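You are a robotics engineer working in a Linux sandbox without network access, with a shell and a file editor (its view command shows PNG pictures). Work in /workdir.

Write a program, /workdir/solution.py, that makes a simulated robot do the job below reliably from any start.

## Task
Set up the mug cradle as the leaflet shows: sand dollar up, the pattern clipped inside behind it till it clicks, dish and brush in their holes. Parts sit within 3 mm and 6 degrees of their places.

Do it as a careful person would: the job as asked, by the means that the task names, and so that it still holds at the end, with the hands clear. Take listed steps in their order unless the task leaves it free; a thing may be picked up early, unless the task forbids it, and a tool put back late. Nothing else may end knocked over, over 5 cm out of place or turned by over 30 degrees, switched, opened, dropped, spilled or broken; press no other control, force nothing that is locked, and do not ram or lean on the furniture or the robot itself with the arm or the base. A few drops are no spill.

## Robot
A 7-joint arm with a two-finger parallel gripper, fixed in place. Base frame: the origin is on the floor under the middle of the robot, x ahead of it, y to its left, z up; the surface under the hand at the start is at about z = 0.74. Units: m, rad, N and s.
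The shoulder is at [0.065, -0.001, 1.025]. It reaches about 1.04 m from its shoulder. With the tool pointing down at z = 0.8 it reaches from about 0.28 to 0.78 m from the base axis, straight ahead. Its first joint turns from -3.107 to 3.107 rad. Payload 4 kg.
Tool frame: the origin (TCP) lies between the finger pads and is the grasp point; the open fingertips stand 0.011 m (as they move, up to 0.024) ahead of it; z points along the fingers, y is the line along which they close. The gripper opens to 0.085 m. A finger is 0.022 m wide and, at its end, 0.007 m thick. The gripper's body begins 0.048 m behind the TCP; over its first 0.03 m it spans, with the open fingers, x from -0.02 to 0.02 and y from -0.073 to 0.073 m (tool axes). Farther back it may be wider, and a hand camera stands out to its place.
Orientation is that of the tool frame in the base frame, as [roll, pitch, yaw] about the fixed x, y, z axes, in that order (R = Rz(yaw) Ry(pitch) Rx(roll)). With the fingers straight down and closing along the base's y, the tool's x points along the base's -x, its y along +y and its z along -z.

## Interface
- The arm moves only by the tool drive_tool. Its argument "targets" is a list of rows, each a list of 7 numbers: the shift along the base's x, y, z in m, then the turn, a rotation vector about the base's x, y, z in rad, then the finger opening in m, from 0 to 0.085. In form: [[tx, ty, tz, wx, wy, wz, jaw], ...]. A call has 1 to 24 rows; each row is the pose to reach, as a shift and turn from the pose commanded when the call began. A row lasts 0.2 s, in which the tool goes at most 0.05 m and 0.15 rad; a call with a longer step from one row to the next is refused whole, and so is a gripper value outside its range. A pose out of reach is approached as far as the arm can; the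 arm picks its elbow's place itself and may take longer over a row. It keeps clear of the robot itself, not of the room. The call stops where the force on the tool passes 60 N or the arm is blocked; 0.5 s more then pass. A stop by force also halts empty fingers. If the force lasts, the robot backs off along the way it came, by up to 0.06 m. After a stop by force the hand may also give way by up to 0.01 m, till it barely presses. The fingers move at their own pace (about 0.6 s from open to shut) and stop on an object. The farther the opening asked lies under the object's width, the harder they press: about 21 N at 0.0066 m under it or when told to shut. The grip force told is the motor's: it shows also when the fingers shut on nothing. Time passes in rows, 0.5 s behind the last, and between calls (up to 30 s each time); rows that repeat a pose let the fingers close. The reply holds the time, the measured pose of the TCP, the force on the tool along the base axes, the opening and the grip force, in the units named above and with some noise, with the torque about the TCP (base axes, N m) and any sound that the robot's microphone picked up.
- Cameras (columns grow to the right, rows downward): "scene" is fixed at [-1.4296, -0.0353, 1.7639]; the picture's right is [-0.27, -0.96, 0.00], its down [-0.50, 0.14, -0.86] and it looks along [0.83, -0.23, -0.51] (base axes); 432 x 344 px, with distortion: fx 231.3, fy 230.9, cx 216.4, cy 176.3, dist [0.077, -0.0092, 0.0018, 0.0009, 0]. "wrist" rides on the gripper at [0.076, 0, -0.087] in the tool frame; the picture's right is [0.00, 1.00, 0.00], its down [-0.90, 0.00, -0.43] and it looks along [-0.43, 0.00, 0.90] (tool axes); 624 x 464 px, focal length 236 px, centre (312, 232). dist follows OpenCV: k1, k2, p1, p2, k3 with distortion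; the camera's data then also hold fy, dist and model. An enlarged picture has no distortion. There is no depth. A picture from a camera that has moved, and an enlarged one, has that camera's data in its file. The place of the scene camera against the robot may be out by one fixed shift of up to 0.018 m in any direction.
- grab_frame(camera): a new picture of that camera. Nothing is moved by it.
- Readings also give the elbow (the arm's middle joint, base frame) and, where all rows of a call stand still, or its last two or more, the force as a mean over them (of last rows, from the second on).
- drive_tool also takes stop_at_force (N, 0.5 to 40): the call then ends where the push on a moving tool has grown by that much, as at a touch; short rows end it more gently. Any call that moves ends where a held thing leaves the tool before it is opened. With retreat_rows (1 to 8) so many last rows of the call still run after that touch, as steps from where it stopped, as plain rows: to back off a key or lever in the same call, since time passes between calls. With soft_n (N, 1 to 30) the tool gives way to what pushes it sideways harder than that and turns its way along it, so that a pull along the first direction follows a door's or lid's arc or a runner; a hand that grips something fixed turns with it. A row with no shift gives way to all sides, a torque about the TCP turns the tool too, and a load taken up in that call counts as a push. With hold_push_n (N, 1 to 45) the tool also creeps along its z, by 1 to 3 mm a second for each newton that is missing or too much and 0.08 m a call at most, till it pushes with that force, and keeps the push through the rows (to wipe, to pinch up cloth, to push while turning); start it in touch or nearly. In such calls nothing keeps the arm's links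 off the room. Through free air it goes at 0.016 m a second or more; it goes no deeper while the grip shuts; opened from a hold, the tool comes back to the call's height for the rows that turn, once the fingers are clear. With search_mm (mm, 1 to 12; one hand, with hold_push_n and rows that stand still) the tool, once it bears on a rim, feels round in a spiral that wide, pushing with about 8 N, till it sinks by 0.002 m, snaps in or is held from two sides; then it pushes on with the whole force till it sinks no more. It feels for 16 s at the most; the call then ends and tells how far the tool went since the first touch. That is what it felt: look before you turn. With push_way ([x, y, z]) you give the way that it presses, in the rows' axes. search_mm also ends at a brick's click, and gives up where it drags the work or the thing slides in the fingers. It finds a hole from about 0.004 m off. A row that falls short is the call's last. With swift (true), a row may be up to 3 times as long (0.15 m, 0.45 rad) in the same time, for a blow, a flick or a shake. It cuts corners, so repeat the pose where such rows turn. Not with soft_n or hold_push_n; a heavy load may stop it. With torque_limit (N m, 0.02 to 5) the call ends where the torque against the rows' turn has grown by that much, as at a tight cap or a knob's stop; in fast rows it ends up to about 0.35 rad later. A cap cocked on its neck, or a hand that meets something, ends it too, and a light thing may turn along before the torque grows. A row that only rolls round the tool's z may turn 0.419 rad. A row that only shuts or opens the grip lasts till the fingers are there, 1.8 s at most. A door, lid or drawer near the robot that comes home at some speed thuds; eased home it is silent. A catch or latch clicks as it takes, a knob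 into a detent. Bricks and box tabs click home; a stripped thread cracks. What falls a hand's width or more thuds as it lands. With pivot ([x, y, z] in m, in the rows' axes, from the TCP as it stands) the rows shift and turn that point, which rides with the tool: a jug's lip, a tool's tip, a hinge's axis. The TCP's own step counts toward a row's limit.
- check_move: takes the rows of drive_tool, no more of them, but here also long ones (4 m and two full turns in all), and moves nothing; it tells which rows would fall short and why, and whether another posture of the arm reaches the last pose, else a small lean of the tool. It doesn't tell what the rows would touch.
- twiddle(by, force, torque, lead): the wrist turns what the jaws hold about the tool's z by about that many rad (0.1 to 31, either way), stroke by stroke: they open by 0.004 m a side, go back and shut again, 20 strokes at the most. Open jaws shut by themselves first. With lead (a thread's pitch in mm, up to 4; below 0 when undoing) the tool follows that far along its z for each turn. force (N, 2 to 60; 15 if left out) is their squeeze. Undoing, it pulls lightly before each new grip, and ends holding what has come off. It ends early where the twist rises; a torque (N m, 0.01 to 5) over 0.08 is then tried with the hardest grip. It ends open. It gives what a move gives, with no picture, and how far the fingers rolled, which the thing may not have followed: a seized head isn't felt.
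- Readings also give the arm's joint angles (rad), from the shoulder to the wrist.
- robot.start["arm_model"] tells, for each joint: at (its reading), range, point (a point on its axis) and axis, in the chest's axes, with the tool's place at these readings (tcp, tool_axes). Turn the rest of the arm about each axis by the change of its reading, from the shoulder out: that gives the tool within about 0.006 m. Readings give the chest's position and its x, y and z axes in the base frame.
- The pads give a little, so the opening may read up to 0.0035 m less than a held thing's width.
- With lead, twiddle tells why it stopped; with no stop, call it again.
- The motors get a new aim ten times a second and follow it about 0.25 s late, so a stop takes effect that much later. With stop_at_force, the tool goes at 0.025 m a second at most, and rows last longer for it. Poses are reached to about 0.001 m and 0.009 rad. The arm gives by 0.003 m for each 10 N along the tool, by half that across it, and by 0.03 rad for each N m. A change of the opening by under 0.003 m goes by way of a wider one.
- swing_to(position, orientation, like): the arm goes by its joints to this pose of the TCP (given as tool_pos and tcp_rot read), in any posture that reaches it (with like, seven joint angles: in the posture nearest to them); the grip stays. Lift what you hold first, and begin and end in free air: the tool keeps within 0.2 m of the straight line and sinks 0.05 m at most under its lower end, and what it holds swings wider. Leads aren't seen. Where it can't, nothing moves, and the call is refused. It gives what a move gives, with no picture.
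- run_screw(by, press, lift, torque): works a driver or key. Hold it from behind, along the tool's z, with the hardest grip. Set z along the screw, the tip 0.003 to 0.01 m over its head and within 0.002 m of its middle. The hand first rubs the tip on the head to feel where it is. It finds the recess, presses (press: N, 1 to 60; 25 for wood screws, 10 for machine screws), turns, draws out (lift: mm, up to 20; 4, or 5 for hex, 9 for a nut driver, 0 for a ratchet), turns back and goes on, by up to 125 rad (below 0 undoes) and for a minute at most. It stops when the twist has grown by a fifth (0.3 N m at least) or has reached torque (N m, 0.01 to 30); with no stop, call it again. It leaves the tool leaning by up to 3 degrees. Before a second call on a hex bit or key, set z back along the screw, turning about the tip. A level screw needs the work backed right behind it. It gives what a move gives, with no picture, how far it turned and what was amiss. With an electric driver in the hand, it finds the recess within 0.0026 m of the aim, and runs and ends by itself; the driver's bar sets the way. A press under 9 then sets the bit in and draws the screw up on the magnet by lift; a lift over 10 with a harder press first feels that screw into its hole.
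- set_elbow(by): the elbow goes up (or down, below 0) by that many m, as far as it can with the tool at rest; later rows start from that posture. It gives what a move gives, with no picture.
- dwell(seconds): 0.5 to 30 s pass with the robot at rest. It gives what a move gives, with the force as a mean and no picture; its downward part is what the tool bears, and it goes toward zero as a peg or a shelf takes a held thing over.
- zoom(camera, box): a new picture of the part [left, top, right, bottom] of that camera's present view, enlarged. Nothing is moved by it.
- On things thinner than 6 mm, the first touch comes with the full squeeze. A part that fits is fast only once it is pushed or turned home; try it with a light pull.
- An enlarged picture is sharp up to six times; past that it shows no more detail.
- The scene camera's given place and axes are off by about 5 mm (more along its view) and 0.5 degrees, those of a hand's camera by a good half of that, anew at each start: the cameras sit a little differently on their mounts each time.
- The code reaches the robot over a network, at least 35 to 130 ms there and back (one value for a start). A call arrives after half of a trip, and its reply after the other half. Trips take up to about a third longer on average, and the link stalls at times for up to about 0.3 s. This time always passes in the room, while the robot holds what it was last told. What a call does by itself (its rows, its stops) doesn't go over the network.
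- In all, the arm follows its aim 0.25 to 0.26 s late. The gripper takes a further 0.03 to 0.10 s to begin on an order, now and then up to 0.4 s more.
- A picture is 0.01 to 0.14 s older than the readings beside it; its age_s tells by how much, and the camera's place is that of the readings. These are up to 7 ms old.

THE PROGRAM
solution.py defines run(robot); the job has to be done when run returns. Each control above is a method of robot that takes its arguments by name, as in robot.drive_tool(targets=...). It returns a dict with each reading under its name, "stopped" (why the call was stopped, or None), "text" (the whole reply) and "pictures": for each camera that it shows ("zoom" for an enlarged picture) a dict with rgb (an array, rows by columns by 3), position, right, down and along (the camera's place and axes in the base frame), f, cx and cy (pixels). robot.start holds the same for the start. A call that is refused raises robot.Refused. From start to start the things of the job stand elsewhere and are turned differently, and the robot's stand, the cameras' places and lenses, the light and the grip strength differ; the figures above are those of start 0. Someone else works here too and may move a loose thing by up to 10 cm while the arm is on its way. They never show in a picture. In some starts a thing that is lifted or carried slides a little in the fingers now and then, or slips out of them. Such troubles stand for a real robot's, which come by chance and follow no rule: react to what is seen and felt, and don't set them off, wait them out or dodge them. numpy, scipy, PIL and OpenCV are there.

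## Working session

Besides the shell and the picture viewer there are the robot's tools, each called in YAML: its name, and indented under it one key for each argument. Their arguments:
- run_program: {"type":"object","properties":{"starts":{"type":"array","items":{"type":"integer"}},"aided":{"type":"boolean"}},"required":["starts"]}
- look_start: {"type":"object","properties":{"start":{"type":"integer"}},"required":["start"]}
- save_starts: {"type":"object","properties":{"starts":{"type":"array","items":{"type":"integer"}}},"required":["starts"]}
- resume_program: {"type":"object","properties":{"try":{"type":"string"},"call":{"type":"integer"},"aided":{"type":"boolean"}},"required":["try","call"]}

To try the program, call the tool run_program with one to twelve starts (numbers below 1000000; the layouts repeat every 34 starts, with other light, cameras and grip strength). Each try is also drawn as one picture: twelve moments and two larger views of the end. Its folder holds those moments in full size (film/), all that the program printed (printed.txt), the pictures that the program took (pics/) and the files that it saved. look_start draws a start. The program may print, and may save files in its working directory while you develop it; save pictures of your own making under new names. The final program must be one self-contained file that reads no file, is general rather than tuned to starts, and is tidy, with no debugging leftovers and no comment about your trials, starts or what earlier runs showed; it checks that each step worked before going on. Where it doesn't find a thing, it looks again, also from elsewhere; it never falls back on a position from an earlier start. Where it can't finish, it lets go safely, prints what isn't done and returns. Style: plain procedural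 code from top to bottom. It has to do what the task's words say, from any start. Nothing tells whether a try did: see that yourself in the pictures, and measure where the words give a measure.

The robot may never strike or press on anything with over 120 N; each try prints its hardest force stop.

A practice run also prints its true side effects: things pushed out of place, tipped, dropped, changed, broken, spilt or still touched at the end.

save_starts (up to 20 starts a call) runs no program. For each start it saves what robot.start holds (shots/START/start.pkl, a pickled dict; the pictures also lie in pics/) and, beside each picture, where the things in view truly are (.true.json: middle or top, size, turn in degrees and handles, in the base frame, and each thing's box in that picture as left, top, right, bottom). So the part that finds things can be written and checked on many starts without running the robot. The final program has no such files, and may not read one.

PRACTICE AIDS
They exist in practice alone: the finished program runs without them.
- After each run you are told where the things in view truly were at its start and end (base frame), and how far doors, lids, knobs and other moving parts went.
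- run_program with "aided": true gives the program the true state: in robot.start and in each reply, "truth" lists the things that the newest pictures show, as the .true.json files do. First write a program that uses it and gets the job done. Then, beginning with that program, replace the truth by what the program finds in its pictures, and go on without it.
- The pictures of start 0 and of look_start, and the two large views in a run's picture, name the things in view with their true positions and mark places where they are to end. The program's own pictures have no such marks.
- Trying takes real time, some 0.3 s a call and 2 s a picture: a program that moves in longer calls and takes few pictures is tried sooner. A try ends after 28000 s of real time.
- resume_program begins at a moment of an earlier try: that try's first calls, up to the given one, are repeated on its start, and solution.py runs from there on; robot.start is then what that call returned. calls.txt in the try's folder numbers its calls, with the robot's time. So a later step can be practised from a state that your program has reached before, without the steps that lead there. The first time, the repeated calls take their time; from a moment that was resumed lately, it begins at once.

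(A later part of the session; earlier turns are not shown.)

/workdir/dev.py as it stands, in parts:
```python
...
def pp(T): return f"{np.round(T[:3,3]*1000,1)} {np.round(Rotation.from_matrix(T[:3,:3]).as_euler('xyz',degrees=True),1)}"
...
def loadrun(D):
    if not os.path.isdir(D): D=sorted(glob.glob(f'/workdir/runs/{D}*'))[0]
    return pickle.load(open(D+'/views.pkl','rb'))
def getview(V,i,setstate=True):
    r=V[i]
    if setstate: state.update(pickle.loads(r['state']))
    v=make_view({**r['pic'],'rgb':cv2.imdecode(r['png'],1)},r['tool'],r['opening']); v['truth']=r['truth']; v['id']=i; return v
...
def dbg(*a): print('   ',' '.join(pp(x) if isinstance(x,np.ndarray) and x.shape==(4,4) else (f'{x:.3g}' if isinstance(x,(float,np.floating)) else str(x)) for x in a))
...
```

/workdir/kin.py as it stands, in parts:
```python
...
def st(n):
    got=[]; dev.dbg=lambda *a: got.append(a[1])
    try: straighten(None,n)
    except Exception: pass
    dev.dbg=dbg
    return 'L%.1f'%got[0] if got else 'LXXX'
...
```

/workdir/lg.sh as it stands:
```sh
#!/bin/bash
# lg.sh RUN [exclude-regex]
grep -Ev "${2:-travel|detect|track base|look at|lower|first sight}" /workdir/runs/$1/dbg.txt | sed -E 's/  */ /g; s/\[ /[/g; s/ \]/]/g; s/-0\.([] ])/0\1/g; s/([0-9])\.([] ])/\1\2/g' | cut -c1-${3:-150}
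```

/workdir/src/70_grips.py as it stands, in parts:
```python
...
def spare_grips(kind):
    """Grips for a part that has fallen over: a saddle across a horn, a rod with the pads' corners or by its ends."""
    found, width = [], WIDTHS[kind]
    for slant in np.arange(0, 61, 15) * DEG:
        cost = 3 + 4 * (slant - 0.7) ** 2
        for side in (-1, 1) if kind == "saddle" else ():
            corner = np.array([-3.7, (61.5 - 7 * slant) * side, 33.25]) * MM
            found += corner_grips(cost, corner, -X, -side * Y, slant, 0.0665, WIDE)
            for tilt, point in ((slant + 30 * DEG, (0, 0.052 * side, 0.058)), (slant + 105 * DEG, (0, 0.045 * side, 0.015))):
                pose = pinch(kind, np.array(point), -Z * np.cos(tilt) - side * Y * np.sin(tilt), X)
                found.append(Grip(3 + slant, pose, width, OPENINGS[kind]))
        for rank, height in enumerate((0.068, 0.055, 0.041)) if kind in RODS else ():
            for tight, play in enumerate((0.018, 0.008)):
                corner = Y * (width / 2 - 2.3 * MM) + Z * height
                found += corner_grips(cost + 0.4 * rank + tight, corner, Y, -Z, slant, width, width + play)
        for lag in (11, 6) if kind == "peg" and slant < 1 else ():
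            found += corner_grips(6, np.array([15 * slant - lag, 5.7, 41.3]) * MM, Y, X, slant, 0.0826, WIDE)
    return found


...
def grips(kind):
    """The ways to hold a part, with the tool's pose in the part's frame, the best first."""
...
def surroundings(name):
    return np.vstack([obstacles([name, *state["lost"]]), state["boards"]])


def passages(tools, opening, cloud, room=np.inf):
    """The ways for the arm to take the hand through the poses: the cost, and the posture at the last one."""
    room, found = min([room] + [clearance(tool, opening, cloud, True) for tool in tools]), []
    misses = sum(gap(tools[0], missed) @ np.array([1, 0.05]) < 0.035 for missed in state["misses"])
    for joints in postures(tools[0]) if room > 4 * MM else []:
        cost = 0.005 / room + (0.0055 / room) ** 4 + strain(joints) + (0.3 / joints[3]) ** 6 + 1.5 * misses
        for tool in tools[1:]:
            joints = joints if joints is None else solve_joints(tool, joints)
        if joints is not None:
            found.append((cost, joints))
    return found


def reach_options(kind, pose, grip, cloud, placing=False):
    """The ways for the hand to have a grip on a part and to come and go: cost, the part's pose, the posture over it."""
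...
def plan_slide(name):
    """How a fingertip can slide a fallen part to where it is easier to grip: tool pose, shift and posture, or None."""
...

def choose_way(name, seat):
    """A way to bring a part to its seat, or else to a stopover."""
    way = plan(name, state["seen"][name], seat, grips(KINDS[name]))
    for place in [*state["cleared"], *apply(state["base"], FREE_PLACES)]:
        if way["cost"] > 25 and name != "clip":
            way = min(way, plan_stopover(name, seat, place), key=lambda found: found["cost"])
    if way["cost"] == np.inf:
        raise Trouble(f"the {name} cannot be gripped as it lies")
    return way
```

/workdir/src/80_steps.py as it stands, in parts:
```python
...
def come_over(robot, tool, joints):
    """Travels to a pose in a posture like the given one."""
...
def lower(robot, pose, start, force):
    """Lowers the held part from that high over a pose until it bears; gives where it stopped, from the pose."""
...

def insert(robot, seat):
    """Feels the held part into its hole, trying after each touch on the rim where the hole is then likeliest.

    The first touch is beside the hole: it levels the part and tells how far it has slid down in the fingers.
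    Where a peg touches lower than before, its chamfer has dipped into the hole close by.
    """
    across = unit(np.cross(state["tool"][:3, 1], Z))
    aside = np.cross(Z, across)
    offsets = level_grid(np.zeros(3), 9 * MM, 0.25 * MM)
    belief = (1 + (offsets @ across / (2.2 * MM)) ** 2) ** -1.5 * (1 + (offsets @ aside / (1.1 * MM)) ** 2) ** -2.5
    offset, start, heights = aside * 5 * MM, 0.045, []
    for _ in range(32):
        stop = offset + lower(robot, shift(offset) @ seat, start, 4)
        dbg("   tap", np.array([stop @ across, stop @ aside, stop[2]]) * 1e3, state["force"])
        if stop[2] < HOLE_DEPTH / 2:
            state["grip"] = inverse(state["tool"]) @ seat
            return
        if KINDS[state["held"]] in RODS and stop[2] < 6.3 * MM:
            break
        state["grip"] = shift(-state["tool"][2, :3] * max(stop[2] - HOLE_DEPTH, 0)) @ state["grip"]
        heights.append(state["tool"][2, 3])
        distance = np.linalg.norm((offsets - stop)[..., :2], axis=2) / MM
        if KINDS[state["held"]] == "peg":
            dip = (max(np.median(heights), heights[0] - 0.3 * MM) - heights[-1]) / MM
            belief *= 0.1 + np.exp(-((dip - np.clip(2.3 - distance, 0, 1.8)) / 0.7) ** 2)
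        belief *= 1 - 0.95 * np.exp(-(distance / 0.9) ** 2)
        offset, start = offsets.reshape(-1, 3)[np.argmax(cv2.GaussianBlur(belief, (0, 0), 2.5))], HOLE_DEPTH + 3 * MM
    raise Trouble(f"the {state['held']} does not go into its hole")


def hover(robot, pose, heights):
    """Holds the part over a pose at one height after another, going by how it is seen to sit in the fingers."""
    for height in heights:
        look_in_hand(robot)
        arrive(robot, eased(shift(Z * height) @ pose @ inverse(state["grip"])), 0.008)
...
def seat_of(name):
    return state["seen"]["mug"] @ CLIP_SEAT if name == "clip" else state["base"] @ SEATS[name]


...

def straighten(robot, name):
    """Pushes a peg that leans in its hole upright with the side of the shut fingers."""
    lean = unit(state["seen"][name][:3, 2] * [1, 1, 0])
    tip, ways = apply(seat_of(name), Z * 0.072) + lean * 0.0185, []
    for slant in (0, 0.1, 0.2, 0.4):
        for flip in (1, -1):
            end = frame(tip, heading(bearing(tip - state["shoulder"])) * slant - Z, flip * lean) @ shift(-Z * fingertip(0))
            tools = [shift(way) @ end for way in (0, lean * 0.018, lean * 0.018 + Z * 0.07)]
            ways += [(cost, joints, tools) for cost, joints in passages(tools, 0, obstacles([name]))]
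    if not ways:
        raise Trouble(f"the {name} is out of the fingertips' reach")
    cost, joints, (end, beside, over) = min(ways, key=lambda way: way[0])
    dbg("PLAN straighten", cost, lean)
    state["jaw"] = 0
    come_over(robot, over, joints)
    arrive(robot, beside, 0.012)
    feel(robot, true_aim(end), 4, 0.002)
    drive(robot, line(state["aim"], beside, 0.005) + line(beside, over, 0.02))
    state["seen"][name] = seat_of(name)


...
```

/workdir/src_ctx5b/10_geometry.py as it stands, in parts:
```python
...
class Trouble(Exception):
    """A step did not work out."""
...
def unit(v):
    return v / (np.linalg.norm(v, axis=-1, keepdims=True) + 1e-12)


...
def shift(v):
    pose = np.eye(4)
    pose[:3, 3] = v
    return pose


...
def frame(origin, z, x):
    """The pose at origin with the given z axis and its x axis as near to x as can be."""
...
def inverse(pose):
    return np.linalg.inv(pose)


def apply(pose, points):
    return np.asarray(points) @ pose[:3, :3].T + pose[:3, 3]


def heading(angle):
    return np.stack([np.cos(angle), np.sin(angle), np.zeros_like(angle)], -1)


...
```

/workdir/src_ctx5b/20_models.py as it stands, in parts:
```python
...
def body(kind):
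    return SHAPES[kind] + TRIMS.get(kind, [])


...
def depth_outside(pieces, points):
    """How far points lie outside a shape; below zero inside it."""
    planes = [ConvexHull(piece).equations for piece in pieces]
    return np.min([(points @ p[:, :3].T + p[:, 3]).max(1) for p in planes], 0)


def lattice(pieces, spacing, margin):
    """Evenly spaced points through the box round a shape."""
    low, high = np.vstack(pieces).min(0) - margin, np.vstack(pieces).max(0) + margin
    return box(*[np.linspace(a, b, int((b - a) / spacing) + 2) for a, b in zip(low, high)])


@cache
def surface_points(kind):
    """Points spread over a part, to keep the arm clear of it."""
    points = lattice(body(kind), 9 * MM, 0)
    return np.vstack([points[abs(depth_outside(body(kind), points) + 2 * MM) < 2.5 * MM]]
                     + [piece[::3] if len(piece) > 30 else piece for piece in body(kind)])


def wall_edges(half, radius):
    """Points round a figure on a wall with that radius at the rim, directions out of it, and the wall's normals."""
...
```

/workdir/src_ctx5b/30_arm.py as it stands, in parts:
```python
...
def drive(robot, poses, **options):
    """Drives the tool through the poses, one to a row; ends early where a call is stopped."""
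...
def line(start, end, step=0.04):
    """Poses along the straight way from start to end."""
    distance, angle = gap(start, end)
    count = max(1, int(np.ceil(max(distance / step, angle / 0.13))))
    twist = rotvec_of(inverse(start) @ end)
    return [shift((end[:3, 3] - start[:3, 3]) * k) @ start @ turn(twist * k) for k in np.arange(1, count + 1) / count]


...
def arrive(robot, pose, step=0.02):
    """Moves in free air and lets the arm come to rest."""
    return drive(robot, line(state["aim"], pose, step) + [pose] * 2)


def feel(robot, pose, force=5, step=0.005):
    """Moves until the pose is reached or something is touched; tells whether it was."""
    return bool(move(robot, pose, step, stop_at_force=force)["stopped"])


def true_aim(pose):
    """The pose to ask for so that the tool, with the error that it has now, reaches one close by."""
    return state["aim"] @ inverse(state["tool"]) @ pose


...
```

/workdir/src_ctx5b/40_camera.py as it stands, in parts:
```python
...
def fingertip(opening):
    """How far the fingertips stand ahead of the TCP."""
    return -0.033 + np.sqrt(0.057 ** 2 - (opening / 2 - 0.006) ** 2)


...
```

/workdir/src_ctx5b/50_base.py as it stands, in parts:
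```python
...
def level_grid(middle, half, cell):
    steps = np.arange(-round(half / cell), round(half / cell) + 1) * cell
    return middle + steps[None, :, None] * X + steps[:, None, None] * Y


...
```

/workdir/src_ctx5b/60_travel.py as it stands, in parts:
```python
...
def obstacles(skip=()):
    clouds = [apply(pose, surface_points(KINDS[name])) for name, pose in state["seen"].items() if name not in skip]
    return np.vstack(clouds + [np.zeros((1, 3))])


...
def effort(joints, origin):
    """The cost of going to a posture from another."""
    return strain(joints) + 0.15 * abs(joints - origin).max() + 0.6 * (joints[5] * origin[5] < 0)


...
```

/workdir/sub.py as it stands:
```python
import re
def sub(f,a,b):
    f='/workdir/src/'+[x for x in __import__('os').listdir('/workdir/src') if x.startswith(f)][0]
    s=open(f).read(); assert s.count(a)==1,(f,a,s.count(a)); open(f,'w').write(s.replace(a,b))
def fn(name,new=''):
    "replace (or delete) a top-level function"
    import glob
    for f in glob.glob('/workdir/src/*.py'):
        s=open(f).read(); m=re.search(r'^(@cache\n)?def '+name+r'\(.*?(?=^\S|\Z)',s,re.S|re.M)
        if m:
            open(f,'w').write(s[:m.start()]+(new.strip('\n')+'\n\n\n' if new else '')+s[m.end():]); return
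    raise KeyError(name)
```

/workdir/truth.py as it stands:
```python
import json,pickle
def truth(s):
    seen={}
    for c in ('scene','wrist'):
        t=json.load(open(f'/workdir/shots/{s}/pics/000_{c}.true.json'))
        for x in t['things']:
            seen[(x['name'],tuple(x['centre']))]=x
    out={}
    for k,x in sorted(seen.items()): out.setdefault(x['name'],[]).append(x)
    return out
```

```bash
cd /workdir && cat > e.py <<'E'
from sub import *
fn('insert','''def insert(robot, seat):
    """Feels the held part into its hole, trying after each touch on the rim where the hole is then likeliest.

    A touch beside the hole levels the part and tells how far it has slid in the fingers: it comes first, and again
    where the part sinks only halfway. Where a peg touches a little lower, its chamfer has dipped into the hole close by.
    """
    across = unit(np.cross(state["tool"][:3, 1], Z))
    aside = np.cross(Z, across)
    offsets, beside = level_grid(np.zeros(3), 9 * MM, 0.25 * MM), aside * 5 * MM
    belief = (1 + (offsets @ across / (2.2 * MM)) ** 2) ** -1.5 * (1 + (offsets @ aside / (1.1 * MM)) ** 2) ** -2.5
    offset, start, heights, home = beside, 0.045, [], 2.5 * MM
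    for _ in range(32):
        stop = offset + lower(robot, shift(offset) @ seat, start, 4)
        dbg("   tap", np.array([stop @ across, stop @ aside, stop[2]]) * 1e3, state["force"])
        start, halfway = HOLE_DEPTH + 3 * MM, stop[2] < 7 * MM
        if heights and stop[2] < home:
            state["grip"] = inverse(state["tool"]) @ seat
            return
        if heights and halfway:
            offset, heights, home = beside, [], 5.5 * MM
            continue
        if halfway or stop[2] > HOLE_DEPTH:
            state["grip"] = shift(state["tool"][2, :3] * (HOLE_DEPTH - stop[2])) @ state["grip"]
        if (state["tool"] @ (state["grip"] - state["first grip"]))[2, 3] > 12 * MM:
            break
        heights.append(state["tool"][2, 3])
        distance = np.linalg.norm((offsets - stop)[..., :2], axis=2) / MM
        if KINDS[state["held"]] == "peg":
            dip = (max(np.median(heights), heights[0] - 0.3 * MM) - heights[-1]) / MM
            belief *= 0.1 + np.exp(-((dip - np.clip(2.3 - distance, 0, 1.8)) / 0.7) ** 2)
        belief *= 1 - 0.95 * np.exp(-(distance / 0.9) ** 2)
        offset = offsets.reshape(-1, 3)[np.argmax(cv2.GaussianBlur(belief, (0, 0), 2.5))]
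    raise Trouble(f"the {state['held']} does not go into its hole")
''')
fn('surface_points','''@cache
def surface_points(kind):
    """Points spread over a part, and closely along a saddle's notch, to keep the arm clear of it."""
    points = lattice(body(kind), 9 * MM, 0)
    notch = [np.linspace(horn[k + 4], horn[k + 3], 20) for horn in SHAPES["saddle"] for k in (0, 5)]
    return np.vstack([points[abs(depth_outside(body(kind), points) + 2 * MM) < 2.5 * MM]] + notch * (kind == "saddle")
                     + [piece[::3] if len(piece) > 30 else piece for piece in body(kind)])
''')
sub('70','1.5 * misses','4 * misses')
E
python3 e.py; cat > t.py <<'E'
from dev import *
V=loadrun('040_start106'); v=getview(V,31); state['misses']=[]
name='foot peg'; pose=state['seen'][name]; print(pp(inverse(state['base'])@pose))
cloud=surroundings(name)
for g in grips('peg'):
    p=reach_options('peg',pose,g,cloud)
    if p:
        q=reach_options('peg',seat_of(name),g,cloud,True); b=min(p,key=lambda o:o[0])
        print(f'{g.cost:.1f}',pp(g.pose),g.opening,f"{b[0]:.1f}", b[1][2,2].round(2), q and f"{min(o[0] for o in q):.1f}")
t=time.time(); w=choose_way(name,seat_of(name)); print(w['cost'],w['stopover'],pp(w['grip'].pose),time.time()-t)
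print(plan_slide(name))
E
python3 t.py
```

```text
[-106.1  -12.4    6.6] [79.6 -0.  89.8]
6.0 [ 0.5 -8.5 41.3] [-90.  -0. -15.] 0.085 5.8 0.18 []
6.0 [ 5.5 -8.5 41.3] [-90.  -0. -15.] 0.085 8.6 0.18 []
6.0 [  0.5 -10.   41.3] [-90.  -0. -30.] 0.085 1.8 0.18 []
6.0 [  5.5 -10.   41.3] [-90.  -0. -30.] 0.085 1.2 0.18 []
6.0 [  0.2 -10.4  41.3] [-90.  -0. -45.] 0.085 1.4 0.18 []
6.8 [ 0.5 -8.5 41.3] [ 90.   0. 165.] 0.085 5.9 0.18 []
6.8 [ 5.5 -8.5 41.3] [ 90.   0. 165.] 0.085 8.7 0.18 []
6.8 [  0.5 -10.   41.3] [ 90.   0. 150.] 0.085 1.8 0.18 []
6.8 [  5.5 -10.   41.3] [ 90.   0. 150.] 0.085 1.2 0.18 []
6.8 [  0.2 -10.4  41.3] [ 90.   0. 135.] 0.085 1.4 0.18 []
12.981267154573018 True [  5.5 -10.   41.3] [-90.  -0. -30.] 26.139445304870605
None
```

```bash
cd /workdir && cat > e.py <<'E'
from sub import *
sub('70','(0.068, 0.055, 0.041)','(0.068, 0.055, 0.041, 0.028, 0.016)')
E
python3 e.py; python3 t.py; ./lg.sh 040_start101 'travel|first sight|look at|track|in hand' 150 | awk '/PLAN mug/{p=1} p' | head -70
```

```text
[-106.1  -12.4    6.6] [79.6 -0.  89.8]
4.7 [  0.  -20.6  18.5] [-180.   60.  -90.] 0.034 1.4 0.18 []
5.0 [  0.  -20.3  23.6] [-180.   75.  -90.] 0.034 0.7 0.18 []
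5.4 [  0.  -20.3  11.6] [-180.   75.  -90.] 0.034 0.4 0.18 []
5.5 [  0.  -20.6  18.5] [-180.  -60.   90.] 0.034 1.8 0.18 []
5.7 [  0.  -20.6  18.5] [-180.   60.  -90.] 0.024 0.9 0.18 []
5.8 [  0.  -20.3  23.6] [-180.  -75.   90.] 0.034 1.3 0.18 []
6.0 [  0.  -20.3  23.6] [-180.   75.  -90.] 0.024 0.7 0.18 []
6.0 [ 0.5 -8.5 41.3] [-90.  -0. -15.] 0.085 5.8 0.18 []
6.0 [ 5.5 -8.5 41.3] [-90.  -0. -15.] 0.085 8.6 0.18 []
6.0 [  0.5 -10.   41.3] [-90.  -0. -30.] 0.085 1.8 0.18 []
6.0 [  5.5 -10.   41.3] [-90.  -0. -30.] 0.085 1.2 0.18 []
6.0 [  0.2 -10.4  41.3] [-90.  -0. -45.] 0.085 1.4 0.18 []
6.2 [  0.  -20.3  11.6] [-180.  -75.   90.] 0.034 1.0 0.18 []
6.4 [  0.  -20.3  11.6] [-180.   75.  -90.] 0.024 0.4 0.18 []
6.5 [  0.  -20.6  18.5] [-180.  -60.   90.] 0.024 1.3 0.18 []
6.8 [  0.  -20.3  23.6] [-180.  -75.   90.] 0.024 1.3 0.18 []
6.8 [ 0.5 -8.5 41.3] [ 90.   0. 165.] 0.085 5.9 0.18 []
6.8 [ 5.5 -8.5 41.3] [ 90.   0. 165.] 0.085 8.7 0.18 []
6.8 [  0.5 -10.   41.3] [ 90.   0. 150.] 0.085 1.8 0.18 []
6.8 [  5.5 -10.   41.3] [ 90.   0. 150.] 0.085 1.2 0.18 []
6.8 [  0.2 -10.4  41.3] [ 90.   0. 135.] 0.085 1.4 0.18 []
7.2 [  0.  -20.3  11.6] [-180.  -75.   90.] 0.024 1.0 0.18 []
11.51086851488856 True [  0.  -20.3  23.6] [-180.   75.  -90.] 32.53152370452881
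None
[c108 v29] PLAN mug False 1.647 [44.8 31.2 94.3] [-172.9 44.8 125] [0.13 0.53 0.01 1.94 -1.2 0.82 -0.82] [1.12 0.42 0.01 2.01 1.38 0.5 -1.18]
[c115 v31] gripped 0.0064 [0.1 -0.01 0.09]
[c127 v35] set down [-0.16 -1.63 2.3] [-1.4 1.6 -0.8]
[c135 v38] inspect rear saddle [-0.1 -0.2 0.4] [0.2 0.3 -0.3] 0.7027
[c135 v38] inspect front saddle [-0.2 0.1 0] [-0.4 0.7 -0.4] 0.9077
[c135 v38] inspect foot peg [-0.1 0.2 0.1] [-0.3 -0.9 0] 0.9762
[c135 v38] inspect handle peg [0.2 0.2 -0.3] [-0.7 0.5 0] 0.6638
[c135 v38] inspect mug [0 0.3 -2.2] [-0.3 0 -0.5] 0.9758
[c141 v41] detect clip [699.2 229 838.2] [-6.3 -0.1 -48.8] 0.8376
[c141 v41] PLAN clip False 3.809 [0 -12.3 24] [-180 60 -90] [0.11 0.65 -0.03 1.82 -1.9 0.48 -0.82] [0.99 0.28 0.01 2.06 0.16 0.41 -0.33]
[c148 v43] gripped 0.0157 [0.22 -0.18 0.06]
[c160 v48] push -0.5 1.5 3.482 1.697 [0.43 -1.24 1.23]
[c161 v48] push 1.329 2.671 5.631 2.937 [0.49 -1.5 -0.85]
[c162 v48] push 3.048 3.952 6.999 4.684 [0.71 -1.45 -1.87]
[c165 v48] PLAN push 1.291 [0 -28.3 28] [-180 64 -90] [0.96 0.33 0 1.76 0.07 0.73 -0.2]
[c171 v50] push 7 9 10.13 6.365 [0.87 1.77 -5.41]
[c172 v50] push 7.934 11.07 13.46 7.701 [1.03 2.1 -6.37]
[c173 v50] push 9.086 12.91 16.48 8.827 [1.1 1.82 -7.51]
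[c174 v50] push 10.49 14.51 19.59 10.3 [1.3 1.66 -8.34]
[c174 v50] ! ['heard: snap']
[c175 v50] push 11.96 16.04 20.71 11.62 [1.37 1.47 -9.45]
[c185 v54] inspect rear saddle [0 -0.2 0.2] [0 0.1 -0.2] 0.7905
[c185 v54] inspect front saddle [-0.1 0.1 -0.1] [-0.4 0.8 -0.5] 0.8769
[c185 v54] inspect foot peg [0.1 0.1 0.5] [-0.4 -7.4 0] 1
[c185 v54] inspect handle peg [0 -0.1 -0.7] [-0.9 0.4 0] 0.7023
[c185 v54] inspect clipped mug [-0.2 0.7 -5] [-0.1 0.3 0.1] 0.9294
[c185 v54] PLAN clipped mug False 2.218 [0 66.7 118.3] [180 60 90] [0.96 0.33 0 1.86 0.12 0.57 -0.26] [0.95 0.34 -0.01 1.74 0.11 0.67 -0.23]
[c192 v56] gripped 0.0159 [0.07 0.05 -0.1]
[c201 v59] set down [-0.36 0.55 2.33] [-0.3 -1.1 -1.6]
[c209 v62] inspect rear saddle [0.1 0.1 0.2] [-0.1 0.5 -0.2] 0.6476
[c209 v62] inspect front saddle [-0.2 0.2 0] [-0.5 0.1 -0.3] 0.8125
[c209 v62] inspect foot peg [0 -0.2 0.8] [-0.5 -7.1 0.1] 0.9589
[c209 v62] inspect handle peg [0.1 0.2 -0.1] [1.5 -0.8 0] 0.7558
[c209 v62] inspect clipped mug [0.1 0.2 -1.4] [-0.2 0 -0.3] 0.9634
[c209 v62] TROUBLE the foot peg is out of the fingertips' reach
[c209 v62] TROUBLE the foot peg is out of the fingertips' reach
[c209 v62] TROUBLE the foot peg is out of the fingertips' reach
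[c209 v62] TROUBLE the foot peg is out of the fingertips' reach
[c209 v62] TROUBLE the foot peg is out of the fingertips' reach
[c209 v62] TROUBLE the foot peg is out of the fingertips' reach
[c209 v62] TROUBLE the foot peg is out of the fingertips' reach
[c209 v62] TROUBLE the foot peg is out of the fingertips' reach
[c209 v62] TROUBLE the foot peg is out of the fingertips' reach
[c209 v62] PLAN dish False 0.927 [0 4.3 35.4] [180 15 90] [0.49 0.66 -0.01 1.58 0.27 1.05 0.92] [1.17 0.57 -0.03 1.79 0.4 0.74 1.59]
[c216 v64] gripped 0.0502 [-0.36 -0.27 1.88]
[c219 v64] ! ['out of reach, approached as far as the arm can: row 1']
[c224 v65] tap [-0.48 5 10.3] [0.6 0.7 0.4]
[c227 v65] tap [-0.27 0.34 -0.23] [-0.4 -0.1 -0.1]
[c236 v69] detect brush [565.4 92.2 746] [0 0 0] 0.7692
[c236 v69] PLAN brush False 0.4316 [0 0 104.5] [180 0 90] [0.18 0.56 0 1.41 0 1.17 0.35] [0.79 0.47 0 1.65 0 1.02 -0.16]
[c242 v70] gripped 0.0118 [-0.13 0.12 -0.01]
[c248 v71] tap [-0.28 3.76 10.19] [0.4 0 0.5]
[c251 v71] tap [0.18 0.46 0] [0.1 0.4 0]
[c259 v74] inspect rear saddle [0.2 0.1 0.4] [-0.2 0.6 -0.2] 0.6289
[c259 v74] inspect front saddle [-0.1 0.2 0.2] [-0.6 0.1 -0.3] 0.8308
[c259 v74] inspect foot peg [0 0.1 0.5] [-0.3 -6.2 0] 1
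[c259 v74] inspect handle peg [0.2 0.2 -0.5] [1.3 -0.9 0] 0.75
[c259 v74] inspect clipped mug [0.3 0.3 -1.4] [-0.2 0 -0.4] 0.9689
[c259 v74] inspect dish [0 -0.4 -0.2] [0.2 -0.1 0] 1
[c259 v74] inspect brush [-0.1 0 -0.3] [-0.2 0.2 0] 0.7601
```

```bash
cd /workdir && cat kin.py; cat > e.py <<'E'
from sub import *
fn('straighten','''def straighten(robot, name):
    """Pushes a peg that leans in its hole upright with the side of the shut fingers."""
    cost, joints, (end, beside, over) = plan_nudge(name)
    dbg("PLAN straighten", cost, end)
    state["jaw"] = 0
    come_over(robot, over, joints)
    arrive(robot, beside, 0.012)
    feel(robot, true_aim(end), 4, 0.002)
    drive(robot, line(state["aim"], beside, 0.005) + line(beside, over, 0.02))
    state["seen"][name] = seat_of(name)
''')
sub('70','''def choose_way(name, seat):''','''def plan_nudge(name):
    """The easiest way for the shut fingers to come against a leaning peg: cost, posture and poses, the last one first."""
    lean, cloud, ways = unit(state["seen"][name][:3, 2] * [1, 1, 0]), obstacles([name]), []
    for slant in [0 * X] + [heading(degrees * DEG) * size for size in (0.2, 0.5, 1, 1.7) for degrees in range(0, 360, 15)]:
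        tip = apply(seat_of(name), Z * 0.072) + lean * (0.0185 + 0.01 * max(slant @ lean, 0))
        for flip in (1, -1):
            end = frame(tip, slant - Z, flip * lean) @ shift(-Z * fingertip(0))
            tools = [shift(way) @ end for way in (0, lean * 0.018, lean * 0.018 + Z * 0.07)]
            ways += [(cost + slant @ slant, joints, tools) for cost, joints in passages(tools, 0, cloud)]
    if not ways:
        raise Trouble(f"the {name} is out of the fingertips' reach")
    return min(ways, key=lambda way: way[0])


def choose_way(name, seat):''')
E
python3 e.py
```

```text
# offline planning test over the layouts
from dev import *
def dbg(*a): pass
import dev; dev.dbg=dbg
def st(n):
    got=[]; dev.dbg=lambda *a: got.append(a[1])
    try: straighten(None,n)
    except Exception: pass
    dev.dbg=dbg
    return 'L%.1f'%got[0] if got else 'LXXX'
for s in map(int,sys.argv[1:]) if sys.argv[1:] else range(34):
    start(s); t=truth(s)
    if 'cradle base' not in t: print(s,'no base'); continue
    b=t['cradle base'][0]; B=shift([*b['centre'][:2],0.76])@turn(Z*b['yaw']*DEG); state.update(base=B,middle=B[:3,3],back=heading(bearing(B[:3,3])))
    L={k:[tpose(k,x) for x in t.get(n,[])] for k,n in NAMES.items()}
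    for n in PARTS:
        if L[KINDS[n]]: state['seen'][n]=L[KINDS[n]].pop(0)
    if 'clip' in state['seen']:
        c=state['seen']['clip']; state['seen']['clip']=c@turn(X*(-5.7 if c[2,3]>0.83 else 2)*DEG); note_clip_stand()
    note_row(); out=[]; t0=time.time()
    state['joints']=postures(frame(B[:3,3]+Z*0.25,-Z,state['back']))[0]
    for n in PARTS:
        if n in state['seen']:
            try:
                state['cleared']=[state['seen']['mug'][:3,3]] if n=='mug' else []; w=choose_way(n,seat_of(n)); state['joints']=w['end joints']
                out.append(f"{w['cost']:.1f}/{np.degrees(angle_between(w['grip'].pose[:3,2],-Z))*np.sign(w['grip'].pose[2,0]+1e-6):.0f}{'S' if w['stopover'] else ''}{'F' if min(w['start joints'][5],w['end joints'][5])<0 else ''}"+(f"(q4 {min(w['start joints'][3],w['end joints'][3]):.1f})" if min(w['start joints'][3],w['end joints'][3])<0.5 else ''))
            except Trouble: out.append('XXX')
        else: out.append('?')
        state['seen'][n]=seat_of(n)
        if n=='clip': out.append(f"p{plan(n,seat_of(n),seat_of(n),pushes())['cost']:.1f}")
    state['lost']=set(); state['clicked']=True; steps()
    for n,ax in (('foot peg',-Y*7),('handle peg',-X*7)):
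        state['seen'][n]=seat_of(n)@turn(ax*DEG); out.append(st(n)); state['seen'][n]=seat_of(n)
    print(s,' '.join(f'{o:6}' for o in out),f'{time.time()-t0:.0f}s',flush=True)
```

```bash
cd /workdir && (python3 kin.py $(seq 0 2 33) > /tmp/k1 & python3 kin.py $(seq 1 2 33) > /tmp/k2; wait; cat /tmp/k1 /tmp/k2 | sort -n | sed -E 's/\(q4 0\.([0-9])\)/q\1/g; s/  */ /g' | cut -d' ' -f1,6-8,11-)
```

```text
0 1.2/40 ? p2.0 L0.5 L0.3 7s
1 1.0/35 1.8/30 p0.2 L0.4 L0.4 6s
2 1.2/35 1.8/30 p0.2 L0.4 L0.3 7s
3 1.0/35 1.7/30 p0.2 L0.5 L0.4 6s
4 1.0/40 2.3/30 p1.0 L3.4 L0.3 8s
5 0.9/40 2.3/30 p0.4 L0.5 L0.4 5s
6 1.1/35 1.9/30 p0.2 L0.5 L0.4 6s
7 1.7/35 4.1/10 p0.3 L0.5 L0.4 9s
8 1.3/45 2.7/60 p0.7 L0.5 L0.4 8s
9 1.0/35 1.8/30 p0.2 L0.4 L0.4 7s
10 1.1/35 2.7/20 p0.2 L0.5 L0.4 7s
11 2.7/55 4.4/64F p1.1 L0.7 L0.3 12s
12 1.8/-50 4.5/-68 p1.7 L0.7 L0.3 10s
13 1.1/40 2.6/30 p0.4 L0.5 L0.4 8s
14 1.2/35 1.9/30 p0.2 L0.5 L0.4 6s
15 1.1/35 1.8/30 p0.2 L0.5 L0.4 5s
16 1.7/40 4.9/60 p2.9 L0.5 L0.3 10s
17 1.2/35 1.8/30 p0.2 L0.5 L0.5 6s
18 1.3/35 1.8/30 p0.2 L0.5 L0.4 8s
19 1.1/35 1.8/30 p0.2 L0.5 L0.4 6s
20 3.9/65q5 4.5/68q4 p1.9 L0.5 L0.4 11s
21 1.3/35 1.8/30 p0.3 L0.5 L0.4 6s
22 1.2/35 1.7/30 p0.2 L0.5 L0.4 7s
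23 1.1/35 1.9/30 p0.2 L0.5 L0.4 6s
24 2.0/40 3.9/-64 p1.1 L0.7 L0.3 9s
25 1.1/40 2.1/30 p0.3 L0.5 L0.4 6s
26 2.1/45 4.0/64F p0.8 L0.5 L0.4 10s
27 3.6/60 4.0/64q4 p1.7 L0.5 L0.3 8s
28 2.8/60 3.8/68q4 p1.6 L0.6 L0.3 9s
29 1.2/35 1.7/30 p0.2 L0.5 L0.4 6s
30 1.2/35 1.8/30 p0.2 L0.5 L0.4 6s
31 1.1/35 1.7/30 p0.2 L0.5 L0.4 7s
32 1.2/35 1.8/30 p0.2 L0.5 L0.4 6s
33 1.5/-45 3.7/-60 p1.0 L1.9 L0.3 8s
```

```bash
cd /workdir && cat mkres.py x.py build.sh drop.py; python3 mkres.py 040_start101 62 && ./build.sh res.py x.py
```

```text
# mkres.py RUN VIEW : writes res.py with that view's state; prints the call to resume at
from dev import *
import base64,zlib
r=loadrun(sys.argv[1])[int(sys.argv[2])]
open('/workdir/res.py','w').write(f'''
def restore():
    import base64,zlib,pickle
    state.clear(); state.update(pickle.loads(zlib.decompress(base64.b64decode({base64.b64encode(zlib.compress(r['state']))!r}))))
''')
print('call',r['call'])

def survey(robot):
    keep={k:state[k] for k in ('tool','joints','opening','force','aim','misses','cleared','boards')}
    restore(); state.update(keep); state['jaw']=0.03
#!/bin/bash
cd /workdir; cat src/[0-9]*.py "$@" rec.py > solution.py; python3 -c "import solution"

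# practice harness: lets parts go in mid carry
DROP=['foot peg','handle peg']; LAST=4
_drive=drive; _steps=steps; _rng=[None]
def drive(robot,poses,**o):
    import traceback
    n=state['held']
    if n in DROP and traceback.extract_stack()[-2].name=='travel':
        if _rng[0] is None: _rng[0]=np.random.default_rng(int(abs(state['eye'][0,3])*1e9))
        DROP.remove(n); poses=poses[:24]; k=max(1,int(len(poses)*_rng[0].uniform(0.15,0.75))); aim=state['aim']; poses=poses[:k+4]
        rows=[np.r_[p[:3,3]-aim[:3,3],rotvec_of(p@inverse(aim)),0 if i<k else state['opening']+0.006].tolist() for i,p in enumerate(poses)]
        r=note(robot.drive_tool(targets=rows)); state['aim']=poses[-1]; dbg('DROP',n,state['tool'])
        check_hold({**r,'opening':0})
    return _drive(robot,poses,**o)
def steps(): return _steps()[:LAST]
call 209
```

resume_program:
  try: "040_start101"
  call: 209
  aided: true

```text
start 101: the program ran to its end; ended at 505 s after 71 calls; force stops 0; side effects: none; picture: runs/042_start101/film.png
truly, at the start (base frame, m): cradle base middle [0.409, 0.438, 0.75], turned -134.0 degrees; notched saddle middle [0.081, 0.664, 0.779], turned -44.0 degrees; notched saddle middle [0.124, 0.622, 0.779], turned -44.0 degrees; frosted glass mug middle [0.545, 0.278, 0.805], turned -35.0 degrees; paint dish middle [0.503, 0.157, 0.77], turned -49.0 degrees; chubby blue brush middle [0.566, 0.092, 0.821], turned -49.0 degrees; pattern clip middle [0.701, 0.23, 0.816], turned -49.0 degrees; mug board middle [0.571, 0.216, 0.789], turned -49.0 degrees; leaflet middle [0.603, 0.654, 0.873], turned -41.0 degrees
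truly, at the end (base frame, m): cradle base middle [0.409, 0.438, 0.75], turned -134.0 degrees; notched saddle middle [0.401, 0.446, 0.783], turned -134.0 degrees; red peg middle [0.477, 0.395, 0.791], turned -119.0 degrees; notched saddle middle [0.437, 0.483, 0.783], turned -134.0 degrees; frosted glass mug middle [0.442, 0.459, 0.837], turned 136.0 degrees; paint dish middle [0.313, 0.41, 0.762], turned 37.0 degrees; chubby blue brush middle [0.384, 0.326, 0.825], turned -43.0 degrees; pattern clip middle [0.414, 0.459, 0.889], turned 136.0 degrees; leaflet middle [0.603, 0.654, 0.873], turned -41.0 degrees; cradle parts board middle [0.131, 0.615, 0.749], turned -44.0 degrees
The cradle is set up.
```

```bash
cd /workdir && ./lg.sh 042_start101 'first sight|look at|track|in hand|travel' 150 | head -30; sed -n 1,8p runs/042_start101/log.txt | cut -c1-170; python3 mkres.py 040_start106 24 && ./build.sh res.py x.py
```

```text
[c1 v-1] PLAN straighten 1.84 [482.9 522 845.1] [169.2 -3.3 -136.8]
[c13 v0] ! ['out of reach, approached as far as the arm can: row 1']
[c21 v2] inspect rear saddle [0.1 0.3 1] [0.2 0.9 -0.6] 0.6339
[c21 v2] inspect front saddle [0.1 0 0.1] [-0.2 0.6 0] 0.7302
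[c21 v2] inspect foot peg [0 0.2 0.1] [-0.1 -0.7 0] 1
[c21 v2] inspect handle peg [0 0.2 -0.3] [-0.6 0.6 0] 0.6577
[c21 v2] inspect clipped mug [0.1 0.2 -1.4] [-0.2 0 -0.4] 0.9141
[c21 v2] PLAN dish False 0.8447 [0 4.3 35.4] [180 15 90] [0.49 0.66 -0.01 1.58 0.27 1.05 0.92] [1.17 0.57 -0.03 1.79 0.4 0.74 1.59]
[c28 v4] gripped 0.0499 [0.13 -0.05 0.03]
[c35 v5] tap [0.38 5.14 10] [0 -0.4 0.2]
[c38 v5] tap [0.71 0.2 0.08] [0.4 0.3 0.2]
[c47 v9] detect brush [565.5 92.1 746] [0 0 0] 0.7248
[c47 v9] PLAN brush False 0.4292 [0 0 104.5] [180 0 90] [0.18 0.56 0 1.41 0 1.17 0.35] [0.79 0.47 0 1.65 0 1.02 -0.16]
[c53 v10] gripped 0.0115 [-0.09 -0.03 -0.13]
[c59 v11] tap [-0.8 5.22 10.09] [0.2 -0.1 0.5]
[c62 v11] tap [-0.36 -0.39 0] [0.1 -0.4 0]
[c70 v14] inspect rear saddle [0.1 0.1 0.7] [0.3 0.9 -1.1] 0.69
[c70 v14] inspect front saddle [0 0 0.1] [-0.2 0.3 -0.4] 0.7692
[c70 v14] inspect foot peg [0.1 0.2 0] [0 -0.6 0] 1
[c70 v14] inspect handle peg [0.3 0.2 0.8] [1.2 -0.7 0] 0.7336
[c70 v14] inspect clipped mug [-0.1 0.2 -1.7] [-0.1 0 -0.2] 0.9573
[c70 v14] inspect dish [-0.5 -0.2 -0.5] [0.2 -0.4 0] 1
[c70 v14] inspect brush [-0.4 -0.2 0.9] [0 0.1 0] 0.7832
1 grab_ 0 {'camera': 'wrist'}  <module>/run/run/begin
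2 swing 0  t357.2 p[0.6383, 0.3692, 1.069] F[0.1, 0.2, -0.4] M[0.0, -0.02, 0.03] o0.036 g0.1 q[ 0.5  0.5 -0.1  1.3  0.   0.7 -1.1]   straighten/come_over/travel/swing
3 swing 0  t359.6 p[0.7756, 0.4459, 1.1947] F[0.1, 0.8, -0.6] M[0.01, 0.0, -0.02] o0.036 g0.1 q[ 0.5  0.6 -0.1  1.1  0.6  0.2 -0.9]   straighten/come_over/travel/swing
4 swing 0  t362.1 p[0.7436, 0.5915, 1.2865] F[-0.4, 0.6, 0.1] M[0.02, 0.01, 0.02] o0.036 g0.1 q[ 0.6  0.8 -0.1  0.9  1.2 -0.2 -0.7]   straighten/come_over/travel/swing
5 swing 0  t364.5 p[0.6086, 0.7052, 1.2273] F[-0.5, 0.2, 0.6] M[0.03, 0.01, -0.02] o0.036 g0.0 q[ 0.7  0.9 -0.   0.8  1.7 -0.7 -0.5]   straighten/come_over/travel/swing
6 swing 0  t367.1 p[0.5015, 0.6809, 1.0442] F[0.1, -0.3, -0.1] M[-0.03, 0.02, 0.0] o0.036 g0.0 q[ 0.7  1.  -0.   0.6  2.4 -1.2 -0.3]   straighten/come_over/travel/swing
7 swing 0  t369.3 p[0.4962, 0.5336, 0.9152] F[0.2, 0.0, -1.0] M[-0.01, 0.0, 0.0] o0.036 g0.0 q[ 0.8  1.1  0.1  0.4  2.9 -1.7 -0. ]   straighten/come_over/travel/swing
8 drive 8  t371.5 p[0.4962, 0.5348, 0.8454] F[-0.1, 0.1, 0.3] M[-0.01, -0.01, 0.02] o0.0 g24.5 q[ 0.9  1.2  0.3  0.5  2.7 -1.5  0. ]  ['mean force: [0.17, -0.1, -0.48]'] 
call 96
```

resume_program:
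  try: "040_start106"
  call: 96
  aided: true

```text
start 106: the program ran to its end; ended at 782 s after 303 calls; force stops 0; side effects: none; picture: runs/043_start106/film.png
truly, at the start (base frame, m): cradle base middle [0.332, 0.561, 0.75], turned -132.0 degrees; notched saddle middle [0.056, 0.773, 0.779], turned -49.0 degrees; red peg middle [0.1, 0.632, 0.787], turned -49.0 degrees; notched saddle middle [0.096, 0.728, 0.779], turned -49.0 degrees; red peg middle [0.19, 0.711, 0.787], turned -49.0 degrees; frosted glass mug middle [0.489, 0.38, 0.805], turned -24.0 degrees; paint dish middle [0.452, 0.272, 0.77], turned -44.0 degrees; chubby blue brush middle [0.521, 0.213, 0.821], turned -44.0 degrees; pattern clip middle [0.643, 0.361, 0.816], turned -44.0 degrees; mug board middle [0.515, 0.336, 0.789], turned -44.0 degrees
truly, at the end (base frame, m): cradle base middle [0.333, 0.561, 0.75], turned -132.0 degrees; notched saddle middle [0.358, 0.608, 0.783], turned 48.0 degrees; red peg middle [0.401, 0.522, 0.791], turned -80.0 degrees; notched saddle middle [0.324, 0.57, 0.783], turned -132.0 degrees; frosted glass mug middle [0.363, 0.584, 0.837], turned 138.0 degrees; paint dish middle [0.237, 0.529, 0.762], turned 5.0 degrees; chubby blue brush middle [0.312, 0.448, 0.825], turned -52.0 degrees; pattern clip middle [0.336, 0.583, 0.889], turned 138.0 degrees; cradle parts board middle [0.102, 0.721, 0.749], turned -49.0 degrees
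Trouble: the clip does not click.
Trouble: the handle peg is out of the fingertips' reach.
Trouble: the handle peg is out of the fingertips' reach.
Trouble: the brush slipped out of the fingers.
The cradle is set up.
```

```bash
cd /workdir && ./lg.sh 043_start106 'first sight|look at|track|travel|inspect' 130 | head -70; cat > e.py <<'E'
from sub import *
sub('70','''            ways += [(cost + slant @ slant, joints, tools) for cost, joints in passages(tools, 0, cloud)]''','''            ways += [(cost + slant @ slant + 3 * effort(joints, state["joints"]), joints, tools)
                     for cost, joints in passages(tools, 0, cloud)]''')
E
python3 e.py
```

```text
[c1 v-1] PLAN handle peg False 0.576 [0 1.4 69.8] [180 15 90] [1.38 0.91 0 0.99 -0.28 1.26 -1.46] [0.86 0.87 0 1.04 -0.28 1.23 -1.
[c7 v0] gripped 0.016 [-0.25 0.06 0.02]
[c13 v1] tap [0.44 4.95 10.09] [0.5 -0.5 0.4]
[c16 v1] tap [0.57 1.17 0.01] [0.7 0.5 -0.8]
[c31 v7] detect foot peg [393.9 648.4 767.2] [79.5 0 -42] 0.7478
[c37 v10] detect foot peg [394.1 648.4 766.7] [79.3 0 -42] 0.897
[c37 v10] PLAN foot peg True 11.82 [0 -20.3 23.6] [-180 75 -90] [1.11 1.11 0 0.6 0.02 1.36 -0.27] [1.01 0.86 0 1.19 -0.23 1.25 2.2
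[c44 v12] gripped 0.0156 [-0.13 0.38 0.25]
[c47 v12] ! ['out of reach, approached as far as the arm can: row 1']
[c54 v13] set down [-0.04 0.13 0] [-0.6 -0.1 0.2]
[c62 v16] detect foot peg [274.9 506.3 767.5] [-89.8 0 -89.8] 0.85
[c62 v16] PLAN foot peg False 5.212 [0 -19 77.2] [-180 45 -90] [1.56 0.81 -0.01 1.64 1.01 1 -2.27] [0.76 1.17 0 0.63 -0.79 1.46 -1
[c64 v16] ! ['out of reach, approached as far as the arm can: row 1']
[c71 v18] gripped 0.0159 [0.01 0.01 0.05]
[c78 v19] tap [-0.26 4.23 10.15] [0.4 0.1 0.6]
[c81 v19] tap [0.12 1.06 -0.1] [0.3 0.9 0.5]
[c95 v25] detect mug [507.3 372.1 757.2] [-0.2 0 155.5] 0.9917
[c95 v25] PLAN mug False 1.598 [-54.3 -1 91.6] [-173.9 -34.8 -88.5] [0.38 0.62 0.03 1.63 -0.86 0.72 1.46] [1.49 0.65 0 1.8 1.53 0.
[c102 v27] gripped 0.0058 [-0.67 -0.06 0.14]
[c107 v29] in hand [0.1 -3.8 0.3] [-0.7 -1.2 -1.3] 0.9565
[c109 v30] in hand [0.9 0.1 -0.4] [0 -0.7 1.8] 0.9706
[c111 v31] in hand [0.3 0 -0.1] [0 -0.1 1.9] 0.942
[c114 v31] set down [0.34 -0.36 0.97] [-0.8 0.3 -0.3]
[c128 v37] detect clip [642 360.2 837.5] [-6.3 0.8 -43.8] 0.7653
[c128 v37] PLAN clip False 2.636 [0 -8.5 28.8] [-180 -30 90] [0.49 0.71 0.01 1.26 -0.21 0.79 0.43] [1.47 0.47 -0.01 2.3 2.25 0.66 
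[c135 v39] gripped 0.016 [-0.01 0.06 -0.22]
[c140 v41] in hand [0.4 0.7 -0.1] [0 -0.4 0.3] 0.8284
[c145 v44] in hand [-0.1 0 0] [-0.1 0.1 0] 0.8393
[c147 v44] push -0.5 1.5 0.1647 0.1901 [-0.84 0.79 0.97]
[c148 v44] push 1.228 2.772 2.128 1.075 [-0.67 1.44 -0.98]
[c149 v44] push 3.021 3.979 3.484 2.71 [-0.44 1.54 -2.25]
[c150 v44] push 4.176 5.824 5.646 3.674 [-0.26 1.83 -2.85]
[c153 v44] PLAN push 1.385 [0 -27.5 29.4] [-180 60 -90] [1.24 0.44 0 1.62 0.23 0.71 -0.55]
[c160 v46] push 7 9 9.608 6.508 [0.49 0.87 -5.12]
[c161 v46] push 7.664 11.34 12.47 7.403 [0.88 1.02 -5.58]
[c162 v46] push 8.686 13.31 13.9 7.15 [1.12 0.89 -6.21]
[c163 v46] push 10.35 14.65 16.49 10.25 [1.4 0.73 -7.56]
[c163 v46] ! ['heard: snap']
[c164 v46] push 10.82 17.18 19.38 11.38 [1.78 0.42 -8.7]
[c164 v46] ! ['heard: pop']
[c168 v47] TROUBLE the clip does not click
[c168 v47] PLAN push 1.135 [0 -27.5 29.4] [-180 60 -90] [1.24 0.45 0 1.6 0.23 0.72 -0.55]
[c174 v49] push 7 9 10.22 7.014 [0.3 1.35 -4.95]
[c175 v49] push 7.531 11.47 12.8 8.227 [1.15 1.23 -5.29]
[c175 v49] ! ['heard: snap']
[c176 v49] push 8.113 13.89 16.58 10.51 [1.43 1.18 -6.49]
[c186 v53] PLAN clipped mug False 1.844 [0 59.9 123.1] [-180 -30 -90] [1.41 0.45 0.02 2.13 2.11 0.51 0.61] [1.39 0.42 0.05 2.04 1.
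[c194 v55] gripped 0.016 [0.11 -0.02 -0.02]
[c196 v56] in hand [-0.3 -0.2 0.1] [-0.3 0 -0.2] 0.9528
[c198 v57] in hand [-0.2 -0.1 0] [-0.1 0 -0.1] 0.9528
[c200 v58] in hand [-0.2 0.1 0.1] [0.1 0.1 0] 0.9528
[c203 v58] set down [-0.89 -0.65 -0.57] [0.2 -1.3 -1]
[c211 v61] PLAN straighten 5.198 [412.8 637.6 833.9] [120.5 1.4 -134.2]
[c228 v64] TROUBLE the handle peg is out of the fingertips' reach
[c228 v64] TROUBLE the handle peg is out of the fingertips' reach
[c228 v64] PLAN dish False 0.6678 [0 4.3 35.4] [180 15 90] [0.77 0.61 -0.01 1.68 0.34 0.9 1.27] [1.39 0.74 -0.01 1.45 0.33 0.94 1.
[c235 v66] gripped 0.0494 [-0.22 -0.01 -0.12]
[c241 v67] tap [-0.02 4.29 10.18] [-0.2 0.2 0.6]
[c244 v67] tap [-0.53 -0.33 0] [0.4 -0.1 -0.8]
[c253 v71] detect brush [519.7 212.3 746] [0 0 0] 0.7461
[c253 v71] PLAN brush False 0.4358 [0 0 104.5] [180 0 90] [0.43 0.55 0 1.44 0 1.16 0.09] [1.06 0.59 0 1.45 0 1.11 -0.39]
[c259 v72] gripped 0.0114 [-0.21 -0.14 -0.1]
[c261 v72] TROUBLE the brush slipped out of the fingers
[c269 v75] detect brush [345.8 439 766.1] [90.2 0 -117] 0.8068
[c276 v78] detect brush [345.6 438.7 766.6] [90.9 0 -117.4] 0.6124
[c276 v78] PLAN brush False 4.797 [0 -21 77.2] [-180 45 -90] [1.53 0.93 0 1.35 0.73 1.35 -2.36] [0.59 0.76 0.01 1.57 -0.83 1.21 -0
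[c284 v80] gripped 0.0115 [-0.09 0.16 -0.12]
[c291 v81] tap [0.21 5.45 11.84] [0.1 0.3 0.5]
[c294 v81] tap [0.8 0 0.04] [0.3 -0.9 0.9]
```

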